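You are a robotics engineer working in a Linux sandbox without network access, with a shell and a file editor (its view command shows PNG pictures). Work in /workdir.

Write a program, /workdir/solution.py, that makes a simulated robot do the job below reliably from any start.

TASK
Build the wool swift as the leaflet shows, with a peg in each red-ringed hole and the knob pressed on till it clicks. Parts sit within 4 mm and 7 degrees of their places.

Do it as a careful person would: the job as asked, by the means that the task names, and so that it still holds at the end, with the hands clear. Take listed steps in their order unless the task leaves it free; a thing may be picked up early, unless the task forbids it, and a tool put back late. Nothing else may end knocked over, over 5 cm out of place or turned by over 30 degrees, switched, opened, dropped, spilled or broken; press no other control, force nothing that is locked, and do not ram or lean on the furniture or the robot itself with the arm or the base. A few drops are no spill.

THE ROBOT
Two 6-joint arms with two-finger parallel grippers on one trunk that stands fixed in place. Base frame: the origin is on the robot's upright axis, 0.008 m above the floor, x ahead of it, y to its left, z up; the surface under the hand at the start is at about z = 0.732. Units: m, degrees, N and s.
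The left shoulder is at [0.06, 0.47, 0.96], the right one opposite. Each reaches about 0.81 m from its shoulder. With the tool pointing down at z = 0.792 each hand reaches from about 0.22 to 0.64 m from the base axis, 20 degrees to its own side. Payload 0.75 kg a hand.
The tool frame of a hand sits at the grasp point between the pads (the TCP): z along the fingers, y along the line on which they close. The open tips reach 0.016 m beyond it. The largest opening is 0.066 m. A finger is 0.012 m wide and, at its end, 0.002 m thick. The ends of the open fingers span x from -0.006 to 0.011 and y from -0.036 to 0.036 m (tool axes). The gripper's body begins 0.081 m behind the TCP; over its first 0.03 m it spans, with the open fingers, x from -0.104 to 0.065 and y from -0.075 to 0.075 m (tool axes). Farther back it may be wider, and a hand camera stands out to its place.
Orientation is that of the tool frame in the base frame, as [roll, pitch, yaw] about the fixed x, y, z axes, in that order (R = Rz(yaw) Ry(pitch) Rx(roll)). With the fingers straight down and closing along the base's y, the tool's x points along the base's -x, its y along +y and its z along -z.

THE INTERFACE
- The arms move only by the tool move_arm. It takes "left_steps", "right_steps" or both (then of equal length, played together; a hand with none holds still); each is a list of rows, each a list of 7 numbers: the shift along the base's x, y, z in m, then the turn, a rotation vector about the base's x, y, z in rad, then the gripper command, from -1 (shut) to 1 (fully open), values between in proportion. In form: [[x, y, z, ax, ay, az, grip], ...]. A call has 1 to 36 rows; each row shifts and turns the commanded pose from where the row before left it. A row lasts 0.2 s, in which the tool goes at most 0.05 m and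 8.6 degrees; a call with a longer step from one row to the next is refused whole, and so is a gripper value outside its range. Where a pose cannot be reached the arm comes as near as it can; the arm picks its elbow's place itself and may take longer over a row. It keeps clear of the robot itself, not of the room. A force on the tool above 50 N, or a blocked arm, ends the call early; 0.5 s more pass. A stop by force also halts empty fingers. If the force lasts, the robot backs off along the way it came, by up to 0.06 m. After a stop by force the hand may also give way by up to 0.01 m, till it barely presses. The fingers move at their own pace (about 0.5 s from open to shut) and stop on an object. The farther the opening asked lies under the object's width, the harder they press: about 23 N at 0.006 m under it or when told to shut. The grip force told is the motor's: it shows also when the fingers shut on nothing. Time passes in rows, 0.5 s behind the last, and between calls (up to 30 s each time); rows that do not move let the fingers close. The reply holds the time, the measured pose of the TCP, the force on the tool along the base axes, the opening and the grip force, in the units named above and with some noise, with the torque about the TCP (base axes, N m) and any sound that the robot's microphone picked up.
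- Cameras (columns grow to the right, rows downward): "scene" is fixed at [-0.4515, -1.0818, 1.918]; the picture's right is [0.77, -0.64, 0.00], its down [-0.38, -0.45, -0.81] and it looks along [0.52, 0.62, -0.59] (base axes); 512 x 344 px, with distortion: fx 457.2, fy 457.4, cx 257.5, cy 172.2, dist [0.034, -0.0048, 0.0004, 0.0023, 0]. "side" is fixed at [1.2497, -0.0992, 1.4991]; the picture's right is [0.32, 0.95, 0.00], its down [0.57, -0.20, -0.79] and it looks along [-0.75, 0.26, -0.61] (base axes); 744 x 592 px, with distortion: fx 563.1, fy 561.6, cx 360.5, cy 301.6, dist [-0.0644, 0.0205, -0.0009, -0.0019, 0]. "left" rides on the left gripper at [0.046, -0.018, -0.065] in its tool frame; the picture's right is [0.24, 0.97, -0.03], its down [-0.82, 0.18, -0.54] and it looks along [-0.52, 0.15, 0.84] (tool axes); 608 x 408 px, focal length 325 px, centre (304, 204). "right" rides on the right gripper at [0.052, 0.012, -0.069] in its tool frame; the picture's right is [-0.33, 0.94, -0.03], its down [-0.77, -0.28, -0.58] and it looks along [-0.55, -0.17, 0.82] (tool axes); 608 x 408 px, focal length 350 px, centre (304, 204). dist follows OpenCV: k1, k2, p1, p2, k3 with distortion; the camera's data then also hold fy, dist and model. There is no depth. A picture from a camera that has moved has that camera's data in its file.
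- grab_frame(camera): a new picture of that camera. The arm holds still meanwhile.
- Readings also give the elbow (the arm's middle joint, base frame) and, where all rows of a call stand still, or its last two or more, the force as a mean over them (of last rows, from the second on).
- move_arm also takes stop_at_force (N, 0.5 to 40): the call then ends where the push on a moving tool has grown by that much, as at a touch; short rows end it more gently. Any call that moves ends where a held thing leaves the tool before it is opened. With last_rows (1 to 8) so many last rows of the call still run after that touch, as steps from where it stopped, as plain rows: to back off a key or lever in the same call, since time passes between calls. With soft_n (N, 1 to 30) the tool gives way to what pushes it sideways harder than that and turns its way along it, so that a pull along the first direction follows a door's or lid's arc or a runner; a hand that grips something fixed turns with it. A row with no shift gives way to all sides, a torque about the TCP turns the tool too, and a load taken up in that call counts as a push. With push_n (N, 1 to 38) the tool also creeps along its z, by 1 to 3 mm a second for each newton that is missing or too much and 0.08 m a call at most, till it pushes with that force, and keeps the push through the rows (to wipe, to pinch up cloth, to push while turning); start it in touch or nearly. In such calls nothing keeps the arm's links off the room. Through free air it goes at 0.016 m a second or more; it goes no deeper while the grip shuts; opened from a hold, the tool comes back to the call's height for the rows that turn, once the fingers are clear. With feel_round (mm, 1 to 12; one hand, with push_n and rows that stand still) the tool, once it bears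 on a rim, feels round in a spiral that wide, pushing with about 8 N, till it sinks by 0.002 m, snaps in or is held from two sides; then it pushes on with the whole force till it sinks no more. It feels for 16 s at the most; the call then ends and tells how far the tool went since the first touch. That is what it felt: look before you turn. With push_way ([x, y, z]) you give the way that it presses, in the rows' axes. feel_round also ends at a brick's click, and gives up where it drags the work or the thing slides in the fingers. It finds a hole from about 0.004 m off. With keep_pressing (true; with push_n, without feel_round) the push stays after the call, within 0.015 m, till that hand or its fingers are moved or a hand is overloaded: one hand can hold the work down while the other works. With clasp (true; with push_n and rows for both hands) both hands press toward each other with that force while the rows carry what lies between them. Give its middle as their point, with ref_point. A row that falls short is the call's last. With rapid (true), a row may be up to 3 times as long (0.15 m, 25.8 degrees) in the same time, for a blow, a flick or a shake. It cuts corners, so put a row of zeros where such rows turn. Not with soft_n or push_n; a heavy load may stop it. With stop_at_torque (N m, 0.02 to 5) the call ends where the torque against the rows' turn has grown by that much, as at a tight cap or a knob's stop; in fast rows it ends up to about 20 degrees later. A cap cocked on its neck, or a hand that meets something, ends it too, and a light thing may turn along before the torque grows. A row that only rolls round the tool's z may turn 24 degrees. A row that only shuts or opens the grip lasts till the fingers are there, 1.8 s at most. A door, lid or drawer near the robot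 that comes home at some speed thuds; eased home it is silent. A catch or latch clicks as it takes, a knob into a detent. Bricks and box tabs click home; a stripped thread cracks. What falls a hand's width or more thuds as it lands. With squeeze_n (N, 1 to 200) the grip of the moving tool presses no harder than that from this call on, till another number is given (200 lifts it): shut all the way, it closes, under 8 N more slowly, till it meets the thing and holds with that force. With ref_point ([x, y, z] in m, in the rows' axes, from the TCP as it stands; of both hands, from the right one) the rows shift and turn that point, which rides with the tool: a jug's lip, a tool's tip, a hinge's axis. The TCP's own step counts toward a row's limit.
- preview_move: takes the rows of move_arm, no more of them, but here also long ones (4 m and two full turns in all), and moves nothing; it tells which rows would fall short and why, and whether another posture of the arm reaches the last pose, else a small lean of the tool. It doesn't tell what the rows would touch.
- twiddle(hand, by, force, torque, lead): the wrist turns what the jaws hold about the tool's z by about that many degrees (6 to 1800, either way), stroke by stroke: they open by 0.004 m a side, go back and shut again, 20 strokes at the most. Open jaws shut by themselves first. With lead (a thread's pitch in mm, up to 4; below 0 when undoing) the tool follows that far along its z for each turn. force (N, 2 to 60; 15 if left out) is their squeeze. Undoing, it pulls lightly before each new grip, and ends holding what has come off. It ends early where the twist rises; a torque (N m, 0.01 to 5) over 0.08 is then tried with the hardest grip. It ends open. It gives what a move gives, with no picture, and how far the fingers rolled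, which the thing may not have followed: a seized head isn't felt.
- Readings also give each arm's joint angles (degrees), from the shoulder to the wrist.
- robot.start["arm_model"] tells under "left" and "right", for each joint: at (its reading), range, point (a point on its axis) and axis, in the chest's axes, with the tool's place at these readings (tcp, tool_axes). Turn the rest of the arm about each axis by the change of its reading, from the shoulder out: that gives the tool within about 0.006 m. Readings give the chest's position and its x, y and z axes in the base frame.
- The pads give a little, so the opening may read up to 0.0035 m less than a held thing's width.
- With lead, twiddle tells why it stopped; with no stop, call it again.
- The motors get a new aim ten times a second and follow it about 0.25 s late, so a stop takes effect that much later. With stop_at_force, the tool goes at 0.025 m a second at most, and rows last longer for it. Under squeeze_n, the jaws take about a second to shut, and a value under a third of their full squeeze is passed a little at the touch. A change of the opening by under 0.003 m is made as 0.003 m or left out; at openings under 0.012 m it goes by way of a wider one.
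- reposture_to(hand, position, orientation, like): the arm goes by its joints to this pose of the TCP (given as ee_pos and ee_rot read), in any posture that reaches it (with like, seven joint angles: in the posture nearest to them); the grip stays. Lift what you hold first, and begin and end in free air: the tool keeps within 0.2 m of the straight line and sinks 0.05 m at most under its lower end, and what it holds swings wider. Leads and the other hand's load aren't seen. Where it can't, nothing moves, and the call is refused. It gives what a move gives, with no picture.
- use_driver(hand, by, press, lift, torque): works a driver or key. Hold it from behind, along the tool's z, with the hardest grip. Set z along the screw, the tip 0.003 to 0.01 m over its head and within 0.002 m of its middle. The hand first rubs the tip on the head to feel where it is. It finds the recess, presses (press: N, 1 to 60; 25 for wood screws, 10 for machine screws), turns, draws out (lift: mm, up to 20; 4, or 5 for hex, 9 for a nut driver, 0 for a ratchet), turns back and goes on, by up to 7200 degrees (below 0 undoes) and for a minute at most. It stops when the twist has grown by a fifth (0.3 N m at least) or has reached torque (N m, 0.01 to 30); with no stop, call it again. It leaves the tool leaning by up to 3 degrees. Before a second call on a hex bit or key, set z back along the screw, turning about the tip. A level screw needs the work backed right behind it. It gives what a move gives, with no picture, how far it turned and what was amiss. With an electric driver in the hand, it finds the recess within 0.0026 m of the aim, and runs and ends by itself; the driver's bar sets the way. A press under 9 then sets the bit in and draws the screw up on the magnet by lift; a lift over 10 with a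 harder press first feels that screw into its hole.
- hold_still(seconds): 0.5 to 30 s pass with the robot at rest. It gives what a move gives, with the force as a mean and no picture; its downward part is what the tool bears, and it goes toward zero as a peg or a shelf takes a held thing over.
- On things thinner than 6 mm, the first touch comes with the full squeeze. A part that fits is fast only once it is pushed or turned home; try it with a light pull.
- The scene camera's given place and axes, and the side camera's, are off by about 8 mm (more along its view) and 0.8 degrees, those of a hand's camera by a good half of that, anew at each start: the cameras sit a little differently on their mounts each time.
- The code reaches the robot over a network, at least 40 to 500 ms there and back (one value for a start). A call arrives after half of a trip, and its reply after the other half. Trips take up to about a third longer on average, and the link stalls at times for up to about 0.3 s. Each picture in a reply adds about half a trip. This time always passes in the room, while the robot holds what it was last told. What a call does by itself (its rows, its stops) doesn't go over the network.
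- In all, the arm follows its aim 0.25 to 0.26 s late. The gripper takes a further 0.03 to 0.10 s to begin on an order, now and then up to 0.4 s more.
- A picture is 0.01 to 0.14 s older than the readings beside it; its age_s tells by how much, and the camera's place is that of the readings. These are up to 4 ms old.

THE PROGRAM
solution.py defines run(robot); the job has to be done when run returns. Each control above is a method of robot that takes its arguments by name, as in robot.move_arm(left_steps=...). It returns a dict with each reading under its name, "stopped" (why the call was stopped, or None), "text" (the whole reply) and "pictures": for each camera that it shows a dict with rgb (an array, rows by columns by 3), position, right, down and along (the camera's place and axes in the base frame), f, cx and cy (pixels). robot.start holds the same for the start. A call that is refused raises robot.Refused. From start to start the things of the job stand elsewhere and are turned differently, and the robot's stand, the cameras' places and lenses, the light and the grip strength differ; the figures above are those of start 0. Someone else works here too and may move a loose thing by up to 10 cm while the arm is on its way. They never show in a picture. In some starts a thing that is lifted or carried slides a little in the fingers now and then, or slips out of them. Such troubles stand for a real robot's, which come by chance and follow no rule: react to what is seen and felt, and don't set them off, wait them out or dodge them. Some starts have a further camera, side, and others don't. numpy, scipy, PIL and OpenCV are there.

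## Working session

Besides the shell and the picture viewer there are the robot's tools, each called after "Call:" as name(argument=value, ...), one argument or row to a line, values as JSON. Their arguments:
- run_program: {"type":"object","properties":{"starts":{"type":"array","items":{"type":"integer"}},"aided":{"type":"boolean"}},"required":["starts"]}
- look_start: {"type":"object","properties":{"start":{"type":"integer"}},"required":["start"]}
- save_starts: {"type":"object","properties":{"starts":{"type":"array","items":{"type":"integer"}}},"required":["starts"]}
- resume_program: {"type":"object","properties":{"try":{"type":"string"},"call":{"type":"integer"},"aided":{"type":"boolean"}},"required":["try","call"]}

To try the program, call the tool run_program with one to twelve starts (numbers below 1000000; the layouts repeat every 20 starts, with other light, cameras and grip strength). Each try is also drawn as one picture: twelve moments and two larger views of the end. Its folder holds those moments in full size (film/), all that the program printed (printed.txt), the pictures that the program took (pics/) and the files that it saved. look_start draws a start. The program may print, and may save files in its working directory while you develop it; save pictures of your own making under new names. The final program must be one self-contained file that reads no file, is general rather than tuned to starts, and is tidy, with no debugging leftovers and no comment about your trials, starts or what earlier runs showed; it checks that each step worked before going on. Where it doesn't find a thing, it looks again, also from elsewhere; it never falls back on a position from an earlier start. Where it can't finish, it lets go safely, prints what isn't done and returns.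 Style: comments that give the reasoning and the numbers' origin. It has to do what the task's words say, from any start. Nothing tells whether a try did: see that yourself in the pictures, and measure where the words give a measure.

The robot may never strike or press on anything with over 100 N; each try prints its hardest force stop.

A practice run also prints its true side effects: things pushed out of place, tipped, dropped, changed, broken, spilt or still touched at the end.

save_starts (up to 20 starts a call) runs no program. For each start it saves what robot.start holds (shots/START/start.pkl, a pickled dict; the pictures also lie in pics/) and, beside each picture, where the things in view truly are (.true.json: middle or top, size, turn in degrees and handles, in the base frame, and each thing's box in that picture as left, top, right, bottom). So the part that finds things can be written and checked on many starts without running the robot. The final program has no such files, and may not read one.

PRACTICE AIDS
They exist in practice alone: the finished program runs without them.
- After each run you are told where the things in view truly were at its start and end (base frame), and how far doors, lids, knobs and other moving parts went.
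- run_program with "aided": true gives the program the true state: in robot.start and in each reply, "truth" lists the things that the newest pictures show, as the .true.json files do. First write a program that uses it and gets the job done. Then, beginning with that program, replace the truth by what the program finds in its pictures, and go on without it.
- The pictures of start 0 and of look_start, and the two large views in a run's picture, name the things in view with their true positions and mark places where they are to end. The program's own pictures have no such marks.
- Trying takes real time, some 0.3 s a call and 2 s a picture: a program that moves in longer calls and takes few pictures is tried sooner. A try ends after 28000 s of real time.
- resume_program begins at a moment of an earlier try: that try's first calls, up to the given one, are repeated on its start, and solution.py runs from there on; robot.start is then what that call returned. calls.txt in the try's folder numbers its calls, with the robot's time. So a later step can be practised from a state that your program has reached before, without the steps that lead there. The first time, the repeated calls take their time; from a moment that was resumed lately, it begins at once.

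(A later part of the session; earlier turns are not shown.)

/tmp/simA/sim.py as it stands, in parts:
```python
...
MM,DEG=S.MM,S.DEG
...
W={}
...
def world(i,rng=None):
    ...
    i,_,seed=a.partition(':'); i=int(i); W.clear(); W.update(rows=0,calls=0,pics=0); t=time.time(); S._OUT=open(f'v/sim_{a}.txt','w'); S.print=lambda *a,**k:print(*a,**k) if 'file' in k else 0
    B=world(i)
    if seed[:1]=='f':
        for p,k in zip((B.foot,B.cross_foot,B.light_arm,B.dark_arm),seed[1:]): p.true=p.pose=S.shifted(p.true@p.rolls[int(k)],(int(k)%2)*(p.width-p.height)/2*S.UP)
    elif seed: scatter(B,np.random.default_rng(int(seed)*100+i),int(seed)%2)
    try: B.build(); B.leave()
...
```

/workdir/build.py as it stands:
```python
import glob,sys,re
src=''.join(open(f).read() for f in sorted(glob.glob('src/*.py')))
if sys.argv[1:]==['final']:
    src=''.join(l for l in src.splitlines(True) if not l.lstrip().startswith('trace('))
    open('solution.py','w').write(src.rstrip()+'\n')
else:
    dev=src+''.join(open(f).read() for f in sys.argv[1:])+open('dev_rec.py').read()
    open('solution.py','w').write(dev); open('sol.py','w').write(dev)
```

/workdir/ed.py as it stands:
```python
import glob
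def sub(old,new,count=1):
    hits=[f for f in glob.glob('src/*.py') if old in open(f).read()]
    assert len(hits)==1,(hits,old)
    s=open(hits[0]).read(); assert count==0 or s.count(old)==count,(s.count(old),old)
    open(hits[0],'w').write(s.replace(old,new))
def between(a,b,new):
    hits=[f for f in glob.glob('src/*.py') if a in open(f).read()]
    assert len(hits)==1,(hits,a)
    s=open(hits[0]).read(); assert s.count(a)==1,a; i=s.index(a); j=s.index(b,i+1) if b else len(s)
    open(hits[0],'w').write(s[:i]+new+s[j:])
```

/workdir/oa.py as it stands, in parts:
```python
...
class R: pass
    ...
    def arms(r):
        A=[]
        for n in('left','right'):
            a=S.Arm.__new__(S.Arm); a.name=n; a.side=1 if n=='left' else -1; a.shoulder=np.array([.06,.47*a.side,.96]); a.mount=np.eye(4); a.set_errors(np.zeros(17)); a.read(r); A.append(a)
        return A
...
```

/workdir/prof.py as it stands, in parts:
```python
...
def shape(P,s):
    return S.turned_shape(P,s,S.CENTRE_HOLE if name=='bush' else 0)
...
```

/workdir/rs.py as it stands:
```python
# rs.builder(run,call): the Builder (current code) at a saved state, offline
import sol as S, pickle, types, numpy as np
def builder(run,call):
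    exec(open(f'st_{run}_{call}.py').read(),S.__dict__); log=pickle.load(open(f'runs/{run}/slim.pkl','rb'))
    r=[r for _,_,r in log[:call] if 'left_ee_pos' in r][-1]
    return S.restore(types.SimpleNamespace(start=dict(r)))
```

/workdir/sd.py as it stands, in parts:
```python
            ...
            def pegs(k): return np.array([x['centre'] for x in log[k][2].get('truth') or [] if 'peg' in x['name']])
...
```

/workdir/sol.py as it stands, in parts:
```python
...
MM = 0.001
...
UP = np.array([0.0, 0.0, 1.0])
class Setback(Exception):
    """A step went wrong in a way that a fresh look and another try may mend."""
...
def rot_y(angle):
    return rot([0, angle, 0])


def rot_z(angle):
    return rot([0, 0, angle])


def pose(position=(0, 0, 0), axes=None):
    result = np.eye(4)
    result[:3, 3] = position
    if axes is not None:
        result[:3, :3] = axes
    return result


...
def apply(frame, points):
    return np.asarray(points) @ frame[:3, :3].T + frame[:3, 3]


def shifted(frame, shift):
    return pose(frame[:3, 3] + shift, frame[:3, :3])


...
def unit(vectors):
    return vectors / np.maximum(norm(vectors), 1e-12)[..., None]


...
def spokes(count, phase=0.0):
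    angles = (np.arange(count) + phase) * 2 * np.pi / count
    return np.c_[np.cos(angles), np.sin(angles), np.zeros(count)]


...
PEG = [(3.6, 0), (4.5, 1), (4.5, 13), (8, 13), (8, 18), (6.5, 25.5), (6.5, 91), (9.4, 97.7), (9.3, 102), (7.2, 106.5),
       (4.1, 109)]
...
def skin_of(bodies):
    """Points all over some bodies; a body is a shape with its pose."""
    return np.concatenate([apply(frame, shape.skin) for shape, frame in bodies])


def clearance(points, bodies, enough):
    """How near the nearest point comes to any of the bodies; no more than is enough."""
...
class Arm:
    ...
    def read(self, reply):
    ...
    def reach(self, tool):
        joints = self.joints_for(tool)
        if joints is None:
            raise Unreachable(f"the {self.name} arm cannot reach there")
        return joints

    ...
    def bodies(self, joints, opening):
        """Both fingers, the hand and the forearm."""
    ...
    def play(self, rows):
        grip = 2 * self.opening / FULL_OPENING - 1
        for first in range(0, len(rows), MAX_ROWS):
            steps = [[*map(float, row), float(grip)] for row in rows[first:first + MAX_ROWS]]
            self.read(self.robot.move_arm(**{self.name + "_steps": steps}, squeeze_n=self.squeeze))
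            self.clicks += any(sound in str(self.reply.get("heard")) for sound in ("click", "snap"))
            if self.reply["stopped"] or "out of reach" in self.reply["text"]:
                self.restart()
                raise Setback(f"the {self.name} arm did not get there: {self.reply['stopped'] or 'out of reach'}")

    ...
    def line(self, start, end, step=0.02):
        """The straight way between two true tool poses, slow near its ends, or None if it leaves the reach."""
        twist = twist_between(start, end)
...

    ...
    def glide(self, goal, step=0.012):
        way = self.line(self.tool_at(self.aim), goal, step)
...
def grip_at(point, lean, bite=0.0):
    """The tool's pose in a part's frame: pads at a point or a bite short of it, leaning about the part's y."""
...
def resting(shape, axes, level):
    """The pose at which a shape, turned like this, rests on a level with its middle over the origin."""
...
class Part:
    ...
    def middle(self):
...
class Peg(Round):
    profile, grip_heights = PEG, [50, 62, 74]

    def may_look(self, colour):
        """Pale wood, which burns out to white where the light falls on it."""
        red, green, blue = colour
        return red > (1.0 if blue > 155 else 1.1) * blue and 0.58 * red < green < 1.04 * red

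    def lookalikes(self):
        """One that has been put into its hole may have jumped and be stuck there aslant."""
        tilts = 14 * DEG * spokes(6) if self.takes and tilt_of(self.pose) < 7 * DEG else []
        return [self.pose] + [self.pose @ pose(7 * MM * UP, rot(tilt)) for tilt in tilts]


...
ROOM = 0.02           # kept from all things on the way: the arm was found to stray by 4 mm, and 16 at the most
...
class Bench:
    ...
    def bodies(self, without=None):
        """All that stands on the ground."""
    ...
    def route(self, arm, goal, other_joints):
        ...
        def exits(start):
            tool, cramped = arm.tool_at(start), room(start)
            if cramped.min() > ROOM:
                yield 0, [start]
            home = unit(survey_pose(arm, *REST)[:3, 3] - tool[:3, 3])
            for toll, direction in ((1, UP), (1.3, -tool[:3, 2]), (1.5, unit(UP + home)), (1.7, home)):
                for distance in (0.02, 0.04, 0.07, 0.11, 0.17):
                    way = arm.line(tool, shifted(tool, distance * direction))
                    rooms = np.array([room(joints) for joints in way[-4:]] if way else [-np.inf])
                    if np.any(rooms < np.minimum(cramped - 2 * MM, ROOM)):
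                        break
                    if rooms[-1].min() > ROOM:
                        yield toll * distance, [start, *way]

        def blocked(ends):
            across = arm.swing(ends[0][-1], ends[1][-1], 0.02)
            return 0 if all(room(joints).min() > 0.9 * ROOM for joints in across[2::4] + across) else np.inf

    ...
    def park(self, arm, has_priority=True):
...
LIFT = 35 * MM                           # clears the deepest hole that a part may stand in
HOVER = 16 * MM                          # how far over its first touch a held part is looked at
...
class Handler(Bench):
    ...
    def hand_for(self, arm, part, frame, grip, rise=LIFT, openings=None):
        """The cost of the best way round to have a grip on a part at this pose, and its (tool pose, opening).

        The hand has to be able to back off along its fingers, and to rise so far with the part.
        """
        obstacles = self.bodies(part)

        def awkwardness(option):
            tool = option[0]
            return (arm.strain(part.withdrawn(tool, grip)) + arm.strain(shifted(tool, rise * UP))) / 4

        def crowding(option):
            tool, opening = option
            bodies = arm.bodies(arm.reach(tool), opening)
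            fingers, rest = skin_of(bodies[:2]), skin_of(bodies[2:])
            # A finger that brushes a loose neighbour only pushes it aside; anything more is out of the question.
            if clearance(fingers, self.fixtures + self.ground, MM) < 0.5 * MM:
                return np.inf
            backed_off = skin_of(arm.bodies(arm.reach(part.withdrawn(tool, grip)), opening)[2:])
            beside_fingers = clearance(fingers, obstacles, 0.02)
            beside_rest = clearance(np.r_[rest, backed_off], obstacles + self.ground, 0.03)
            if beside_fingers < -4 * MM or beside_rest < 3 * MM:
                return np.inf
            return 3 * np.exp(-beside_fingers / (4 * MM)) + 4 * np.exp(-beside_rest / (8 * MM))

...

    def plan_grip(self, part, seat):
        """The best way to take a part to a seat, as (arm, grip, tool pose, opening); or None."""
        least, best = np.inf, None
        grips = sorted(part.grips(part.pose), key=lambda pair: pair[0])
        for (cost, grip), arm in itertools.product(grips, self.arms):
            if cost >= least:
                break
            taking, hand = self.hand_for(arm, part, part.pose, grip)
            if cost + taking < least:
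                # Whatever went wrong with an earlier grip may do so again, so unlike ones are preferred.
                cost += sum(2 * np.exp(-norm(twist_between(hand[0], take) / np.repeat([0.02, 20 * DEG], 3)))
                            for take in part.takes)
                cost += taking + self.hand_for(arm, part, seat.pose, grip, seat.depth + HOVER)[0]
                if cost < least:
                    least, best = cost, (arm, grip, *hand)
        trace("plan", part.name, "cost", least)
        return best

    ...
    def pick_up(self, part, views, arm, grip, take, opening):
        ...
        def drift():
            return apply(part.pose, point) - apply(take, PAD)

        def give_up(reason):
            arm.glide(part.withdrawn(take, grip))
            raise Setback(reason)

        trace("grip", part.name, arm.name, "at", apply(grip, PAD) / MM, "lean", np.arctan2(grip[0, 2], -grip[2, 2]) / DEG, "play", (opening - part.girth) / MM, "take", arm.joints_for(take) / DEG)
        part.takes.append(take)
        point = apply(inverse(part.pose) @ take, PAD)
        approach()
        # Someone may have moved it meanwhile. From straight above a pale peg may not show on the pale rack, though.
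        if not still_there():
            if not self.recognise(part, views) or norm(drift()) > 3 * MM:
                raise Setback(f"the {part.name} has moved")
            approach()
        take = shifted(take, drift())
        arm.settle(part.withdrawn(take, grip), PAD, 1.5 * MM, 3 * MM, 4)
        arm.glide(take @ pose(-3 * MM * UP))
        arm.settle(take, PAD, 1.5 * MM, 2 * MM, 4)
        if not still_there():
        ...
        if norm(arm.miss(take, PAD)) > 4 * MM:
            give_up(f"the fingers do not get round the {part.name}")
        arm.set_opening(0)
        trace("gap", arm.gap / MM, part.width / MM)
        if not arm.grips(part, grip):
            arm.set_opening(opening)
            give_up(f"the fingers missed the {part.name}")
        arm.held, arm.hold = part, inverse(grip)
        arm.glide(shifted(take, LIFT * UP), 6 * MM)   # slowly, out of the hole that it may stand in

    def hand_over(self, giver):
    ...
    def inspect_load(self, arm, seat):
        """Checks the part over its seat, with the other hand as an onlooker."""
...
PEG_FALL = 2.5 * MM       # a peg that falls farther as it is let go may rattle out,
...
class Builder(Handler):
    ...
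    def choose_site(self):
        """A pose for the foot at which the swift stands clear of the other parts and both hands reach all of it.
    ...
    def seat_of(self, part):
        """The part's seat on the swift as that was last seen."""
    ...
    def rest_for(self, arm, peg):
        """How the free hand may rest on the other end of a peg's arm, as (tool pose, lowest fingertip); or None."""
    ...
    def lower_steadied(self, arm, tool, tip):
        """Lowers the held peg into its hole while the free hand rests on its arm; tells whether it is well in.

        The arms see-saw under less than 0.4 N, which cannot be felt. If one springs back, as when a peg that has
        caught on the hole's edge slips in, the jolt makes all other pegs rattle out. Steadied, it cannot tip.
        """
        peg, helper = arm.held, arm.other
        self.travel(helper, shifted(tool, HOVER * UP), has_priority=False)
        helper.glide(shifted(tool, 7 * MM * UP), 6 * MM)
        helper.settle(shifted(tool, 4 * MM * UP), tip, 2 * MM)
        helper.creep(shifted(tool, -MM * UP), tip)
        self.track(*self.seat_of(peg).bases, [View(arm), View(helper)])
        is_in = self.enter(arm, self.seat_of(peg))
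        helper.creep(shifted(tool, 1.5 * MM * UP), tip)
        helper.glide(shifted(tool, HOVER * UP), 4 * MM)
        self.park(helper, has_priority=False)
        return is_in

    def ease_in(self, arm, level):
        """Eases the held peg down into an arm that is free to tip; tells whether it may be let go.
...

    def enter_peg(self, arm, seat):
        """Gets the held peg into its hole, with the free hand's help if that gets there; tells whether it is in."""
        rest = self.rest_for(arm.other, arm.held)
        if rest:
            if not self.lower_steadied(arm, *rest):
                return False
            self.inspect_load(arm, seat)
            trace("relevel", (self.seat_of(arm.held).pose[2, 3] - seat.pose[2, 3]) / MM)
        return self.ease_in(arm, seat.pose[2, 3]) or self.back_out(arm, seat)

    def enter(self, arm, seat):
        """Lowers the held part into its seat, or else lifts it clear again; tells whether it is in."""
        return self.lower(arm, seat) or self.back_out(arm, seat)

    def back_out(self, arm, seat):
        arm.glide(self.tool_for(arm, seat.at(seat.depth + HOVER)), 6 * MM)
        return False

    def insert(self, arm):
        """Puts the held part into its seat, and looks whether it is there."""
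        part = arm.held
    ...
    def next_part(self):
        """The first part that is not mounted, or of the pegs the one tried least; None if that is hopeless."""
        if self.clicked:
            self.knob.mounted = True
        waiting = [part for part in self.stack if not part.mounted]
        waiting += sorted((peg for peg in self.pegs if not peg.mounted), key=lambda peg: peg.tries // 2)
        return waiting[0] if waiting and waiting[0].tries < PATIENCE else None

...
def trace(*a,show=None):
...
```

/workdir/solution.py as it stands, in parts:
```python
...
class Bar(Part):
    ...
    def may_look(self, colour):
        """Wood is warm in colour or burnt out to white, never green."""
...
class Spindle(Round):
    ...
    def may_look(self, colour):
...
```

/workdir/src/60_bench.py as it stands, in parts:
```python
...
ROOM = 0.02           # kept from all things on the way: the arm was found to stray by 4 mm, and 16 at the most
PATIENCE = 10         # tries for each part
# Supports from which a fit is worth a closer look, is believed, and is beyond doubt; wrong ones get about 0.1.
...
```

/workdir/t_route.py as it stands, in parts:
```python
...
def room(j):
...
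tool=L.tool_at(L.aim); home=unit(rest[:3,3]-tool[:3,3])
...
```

```bash
cd /workdir && export OMP_NUM_THREADS=1 && python - <<'E'
from ed import *
# 1. exits may pass closer, at a price
between("""            for toll, direction in ((1, UP), (1.3, -tool[:3, 2])""","""        def blocked(ends):""","""            for toll, direction in ((1, UP), (1.3, -tool[:3, 2]), (1.5, unit(UP + home)), (1.7, home)):
                for distance in (0.02, 0.04, 0.07, 0.11, 0.17):
                    way = arm.line(tool, shifted(tool, distance * direction))
                    rooms = np.array([room(joints) for joints in way[-4:]] if way else [-np.inf])
                    if np.any(rooms < np.minimum(cramped - 2 * MM, ROOM)):
                        toll *= 3   # on such a short, slow stretch half the room will do if it must
                    if np.any(rooms < np.minimum(cramped - 2 * MM, ROOM / 2)):
                        break
                    if rooms[-1].min() > ROOM:
                        yield toll * distance, [start, *way]

""")
sub("""        self.park(helper, has_priority=False)
        return is_in
""","""        return is_in
""")
between("    def enter_peg(self, arm, seat):","    def enter(self, arm, seat):",'''    def enter_peg(self, arm, seat):
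        """Gets the held peg into its hole, with the free hand's help if that gets there; tells whether it is in."""
        rest = self.rest_for(arm.other, arm.held)
        try:
            if rest:
                if not self.lower_steadied(arm, *rest):
                    return False
                self.park(arm.other, has_priority=False)
                self.inspect_load(arm, seat)
                trace("relevel", (self.seat_of(arm.held).pose[2, 3] - seat.pose[2, 3]) / MM)
            return self.ease_in(arm, seat.pose[2, 3]) or self.back_out(arm, seat)
        except Setback as setback:
            trace("PEG SETBACK", setback)
            # Once it is well in, letting go unseen is safer than pulling it out, which lifts the arm and drops it.
            if (arm.tool @ arm.hold)[2, 3] > seat.pose[2, 3] + PEG_FALL:
                self.back_out(arm, seat)
                raise
            return True

''')
sub("""            self.clicks += any(sound in str(self.reply.get("heard")) for sound in ("click", "snap"))
""","""            heard = str(self.reply.get("heard"))
            self.clicks += "click" in heard or "snap" in heard
            if "pop" in heard:   # the knob has come off again
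                self.clicks = self.other.clicks = 0
""")
sub("""        if self.clicked:
            self.knob.mounted = True
""","""        self.knob.mounted = self.clicked
""")
sub("""        obstacles = self.bodies(part)

        def awkwardness""","""        obstacles = self.bodies(part)
        untouchable = self.fixtures + self.ground + [each.body for each in self.parts if each.mounted]

        def awkwardness""")
sub("clearance(fingers, self.fixtures + self.ground, MM) < 0.5 * MM","clearance(fingers, untouchable, MM) < 0.5 * MM")
sub('''    def plan_grip(self, part, seat):
''','''    def way_out(self, arm, part, take):
        """The tool poses that lift a gripped part, after drawing it out if it lies under the swift; or None."""
        def is_free(shifts, things):
            return all(clearance(points + shift, things, 3 * MM) > 2 * MM
                       for start, end in zip(shifts, shifts[1:]) for shift in np.linspace(start, end, 8)[1:])

        points = skin_of(arm.bodies(arm.reach(take), part.width)[:3] + [part.body])
        roofs = [each.body for each in self.parts if each.mounted and each.pose[2, 3] > part.middle[2]]
        if is_free([0 * UP, LIFT * UP], roofs):
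            return [shifted(take, LIFT * UP)]
        for distance, direction in itertools.product((0.02, 0.05, 0.09), spokes(8)):
            # It is lifted 10 mm farther out than it need be, since the arm strays.
            ways = [5 * MM * UP + np.cumsum([0 * UP, (distance + spare) * direction, LIFT * UP], 0) for spare in (0, 0.01)]
            tools = [shifted(take, shift) for shift in ways[1]]
            if max(map(arm.strain, tools)) < np.inf and all(is_free(way, self.bodies(part)) for way in ways):
                return tools
        return None

    def plan_grip(self, part, seat):
''')
sub("""                cost += taking + self.hand_for(arm, part, seat.pose, grip, seat.depth + HOVER)[0]
""","""                cost += 0 if self.way_out(arm, part, hand[0]) else 50
                cost += taking + self.hand_for(arm, part, seat.pose, grip, seat.depth + HOVER)[0]
""")
sub("""        part.takes.append(take)
""","""        part.takes.append(take)
        way_out = self.way_out(arm, part, take)
        if way_out is None:
            raise Setback(f"the {part.name} cannot be drawn out from under the swift")
""")
sub("""        arm.glide(shifted(take, LIFT * UP), 6 * MM)   # slowly, out of the hole that it may stand in
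""","""        for tool in way_out:
            arm.glide(shifted(tool, (take - part.takes[-1])[:3, 3]), 6 * MM)   # slowly, as it may stand in a hole
""")
E
python build.py; python t_route.py | tail -5 | head -1
```

```text
False
```

```bash
cd /workdir && export OMP_NUM_THREADS=1 && python - <<'E'
from ed import *
sub("if (arm.tool @ arm.hold)[2, 3] > seat.pose[2, 3] + PEG_FALL:","if (arm.tool @ arm.hold)[2, 3] > seat.pose[2, 3] + seat.depth / 2:")
sub("""            ways = [5 * MM * UP + np.cumsum([0 * UP, (distance + spare) * direction, LIFT * UP], 0) for spare in (0, 0.01)]
""","""            ways = [np.cumsum([5 * MM * UP, (distance + spare) * direction, LIFT * UP], 0) for spare in (0, 0.01)]
""")
s=open('sim.py').read()
s=s.replace("""    elif seed: scatter""","""    elif seed[:1]=='u':
        rng=np.random.default_rng(int(seed[1:])*100+i); B.site=B.choose_site()
        for p in B.stack: p.true=p.pose=B.seat_of(p).pose; p.mounted=True
        B.arms[0].clicks=1
        for p in B.pegs[1:]:
            for _ in range(500):
                f=S.pose([*(B.site[:2,3]+rng.uniform(-.16,.16,2)),0],S.rot_z(rng.uniform(0,6.3)))@S.resting(p.shape,S.rot_y(np.pi/2),B.level)
                pts=S.apply(f,p.shape.skin)
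                if S.clearance(pts,B.bodies(p),.01)>.001 and S.clearance(pts+.035*S.UP,B.bodies(p),.01)<0: p.true=p.pose=f; break
    elif seed: scatter""")
open('sim.py','w').write(s)
E
python build.py; (python sim.py 1:u1 3:u1 6:u1 9:u1 14:u1 > v/s1.txt 2>&1 &  python sim.py 16:u1 11:u1 17:u1 19:u1 4:u1 > v/s2.txt 2>&1; wait); cat v/s1.txt v/s2.txt | cut -c1-330
```

```text
Still running in the background as job /tmp/bash_jobs.1000/d1f005a7d8ef (pid 3337).
```

```bash
cd /workdir && cat v/s1.txt v/s2.txt | cut -c1-330; for f in v/sim_*u1.txt; do echo $f; grep -e SETBACK -e plan $f | cut -c1-100 | uniq -c | head -12; done
```

```text
1:u1 [0.4 0. ] 59 0.4r 4.5r Sinf S1.9 161 1789 109 t182 {'no grip takes the peg 2 to its seat': 10, 'no grip takes the peg 3 to its seat': 10} ['peg 2', 'peg 3']
3:u1 [0.4  0.04] 40 1.6r 4.5l 2.5l Sinf S0.5 Sinf 170 1476 131 t131 {'no grip takes the peg 3 to its seat': 10} ['peg 3']
6:u1 [ 0.39 -0.04] 50 0.3r 4.0l 11.l 3.0l Sinf S0.2 Sinf 182 1539 138 t146 {'no grip takes the peg 3 to its seat': 10} ['peg 3']
v/sim_16:u1.txt
      1 [0] plan peg 1 cost 0.436
      1 [0] plan peg 2 cost inf
      1 [0] SETBACK no grip takes the peg 2 to its seat
      1 [0] plan peg 2 cost inf
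      1 [0] SETBACK no grip takes the peg 2 to its seat
      1 [0] plan peg 3 cost inf
      1 [0] plan peg 3 cost 55.783
      1 [0] SETBACK the peg 3 cannot be drawn out from under the swift
      1 [0] plan peg 3 cost inf
      1 [0] plan peg 3 cost 57.088
      1 [0] SETBACK the peg 3 cannot be drawn out from under the swift
      1 [0] plan peg 4 cost inf
v/sim_1:u1.txt
      1 [0] plan peg 1 cost 0.496
      1 [0] plan peg 2 cost inf
      1 [0] SETBACK no grip takes the peg 2 to its seat
      1 [0] plan peg 2 cost inf
      1 [0] SETBACK no grip takes the peg 2 to its seat
      1 [0] plan peg 3 cost inf
      1 [0] SETBACK no grip takes the peg 3 to its seat
      1 [0] plan peg 3 cost inf
      1 [0] SETBACK no grip takes the peg 3 to its seat
      1 [0] plan peg 4 cost 4.556
      1 [0] plan peg 2 cost inf
      1 [0] SETBACK no grip takes the peg 2 to its seat
v/sim_3:u1.txt
      1 [0] plan peg 1 cost 1.665
      1 [0] plan peg 2 cost 4.519
      1 [0] plan peg 3 cost inf
      1 [0] SETBACK no grip takes the peg 3 to its seat
      1 [0] plan peg 3 cost inf
      1 [0] SETBACK no grip takes the peg 3 to its seat
      1 [0] plan peg 4 cost 2.515
      1 [0] plan peg 3 cost inf
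      1 [0] SETBACK no grip takes the peg 3 to its seat
      1 [0] plan peg 3 cost inf
      1 [0] SETBACK no grip takes the peg 3 to its seat
      1 [0] plan peg 3 cost inf
v/sim_6:u1.txt
      1 [0] plan peg 1 cost 0.336
      1 [0] plan peg 2 cost 4.002
      1 [0] plan peg 3 cost inf
      1 [0] SETBACK no grip takes the peg 3 to its seat
      1 [0] plan peg 3 cost inf
      1 [0] SETBACK no grip takes the peg 3 to its seat
      1 [0] plan peg 4 cost inf
      1 [0] plan peg 4 cost 11.099
      1 [0] plan peg 4 cost 3.057
      1 [0] plan peg 3 cost inf
      1 [0] SETBACK no grip takes the peg 3 to its seat
      1 [0] plan peg 3 cost inf
v/sim_9:u1.txt
      1 [0] plan peg 1 cost 1.402
      1 [0] plan peg 2 cost inf
      1 [0] SETBACK no grip takes the peg 2 to its seat
      1 [0] plan peg 2 cost inf
      1 [0] SETBACK no grip takes the peg 2 to its seat
      1 [0] plan peg 3 cost 55.402
      1 [0] SETBACK the peg 3 cannot be drawn out from under the swift
      1 [0] plan peg 3 cost 56.871
      1 [0] SETBACK the peg 3 cannot be drawn out from under the swift
      1 [0] plan peg 4 cost inf
      1 [0] plan peg 4 cost 7.503
      1 [0] plan peg 4 cost 2.619
```

```bash
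cd /workdir && export OMP_NUM_THREADS=1 && kill -- -$(cat /tmp/bash_jobs.1000/d1f005a7d8ef/pid); python - <<'E'
from ed import *
sub('''    profile, grip_heights = PEG, [50, 62, 74]

''','''    profile, grip_heights = PEG, [50, 62, 74]

    def grips(self, frame):
        """One that lies half under the swift may also be taken across either end of its shaft."""
        yield from super().grips(frame)
        for height, lean, side in itertools.product((32, 84), range(70, 111, 10), (-1, 1)):
            yield 5, grip_at(height * MM * UP, side * lean * DEG, 5.5 * MM)

''')
E
sed -i 's/^PATIENCE = 10 /PATIENCE = 10 /' src/60_bench.py; python build.py; sed -i 's/^    B=world(i)$/    B=world(i); S.PATIENCE=3 if seed[:1]=="u" else 10/' sim.py; (timeout 560 python sim.py 1:u1 3:u1 6:u1 9:u1 > v/s1.txt 2>&1 &  timeout 560 python sim.py 16:u1 11:u1 17:u1 19:u1 > v/s2.txt 2>&1; wait); cat v/s1.txt v/s2.txt | cut -c1-330
```

```text
1:u1 [0.4 0. ] 59 0.4r 4.5r Sinf S1.9 109 895 79 t52 {'no grip takes the peg 2 to its seat': 3, 'no grip takes the peg 3 to its seat': 2} ['peg 2', 'peg 3']
3:u1 [0.4  0.04] 40 1.6r 4.5l 2.5l Sinf S0.5 Sinf 149 1000 117 t49 {'no grip takes the peg 3 to its seat': 3} ['peg 3']
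6:u1 [ 0.39 -0.04] 50 0.3r 4.0l 11.l 3.0l Sinf S0.2 Sinf 161 1063 124 t71 {'no grip takes the peg 3 to its seat': 3} ['peg 3']
9:u1 [0.48 0.  ] 50 1.4r 55.r 56.r 7.5l 2.6l Sinf Sinf 126 854 104 t72 {'no grip takes the peg 2 to its seat': 3, 'the peg 3 cannot be drawn out from under the swift': 2} ['peg 2', 'peg 3']
16:u1 [ 0.42 -0.04] 50 0.4r 8.0l 3.9l 56.r 57.r Sinf S0.0 127 979 87 t172 {'no grip takes the peg 2 to its seat': 3, 'the peg 4 cannot be drawn out from under the swift': 2} ['peg 2', 'peg 4']
11:u1 [0.42 0.08] 59 2.3r 5.2r 9.7l 2.4l 8.7l Sinf S1.8 S0.8 Sinf 192 1172 120 t45 {} []
17:u1 [ 0.44 -0.04] 59 0.4r 5.0l 57.r 58.r 3.8r 2.3r 58.r Sinf S1.5 S1.7 162 1187 97 t252 {'the peg 3 cannot be drawn out from under the swift': 3} ['peg 3']
```

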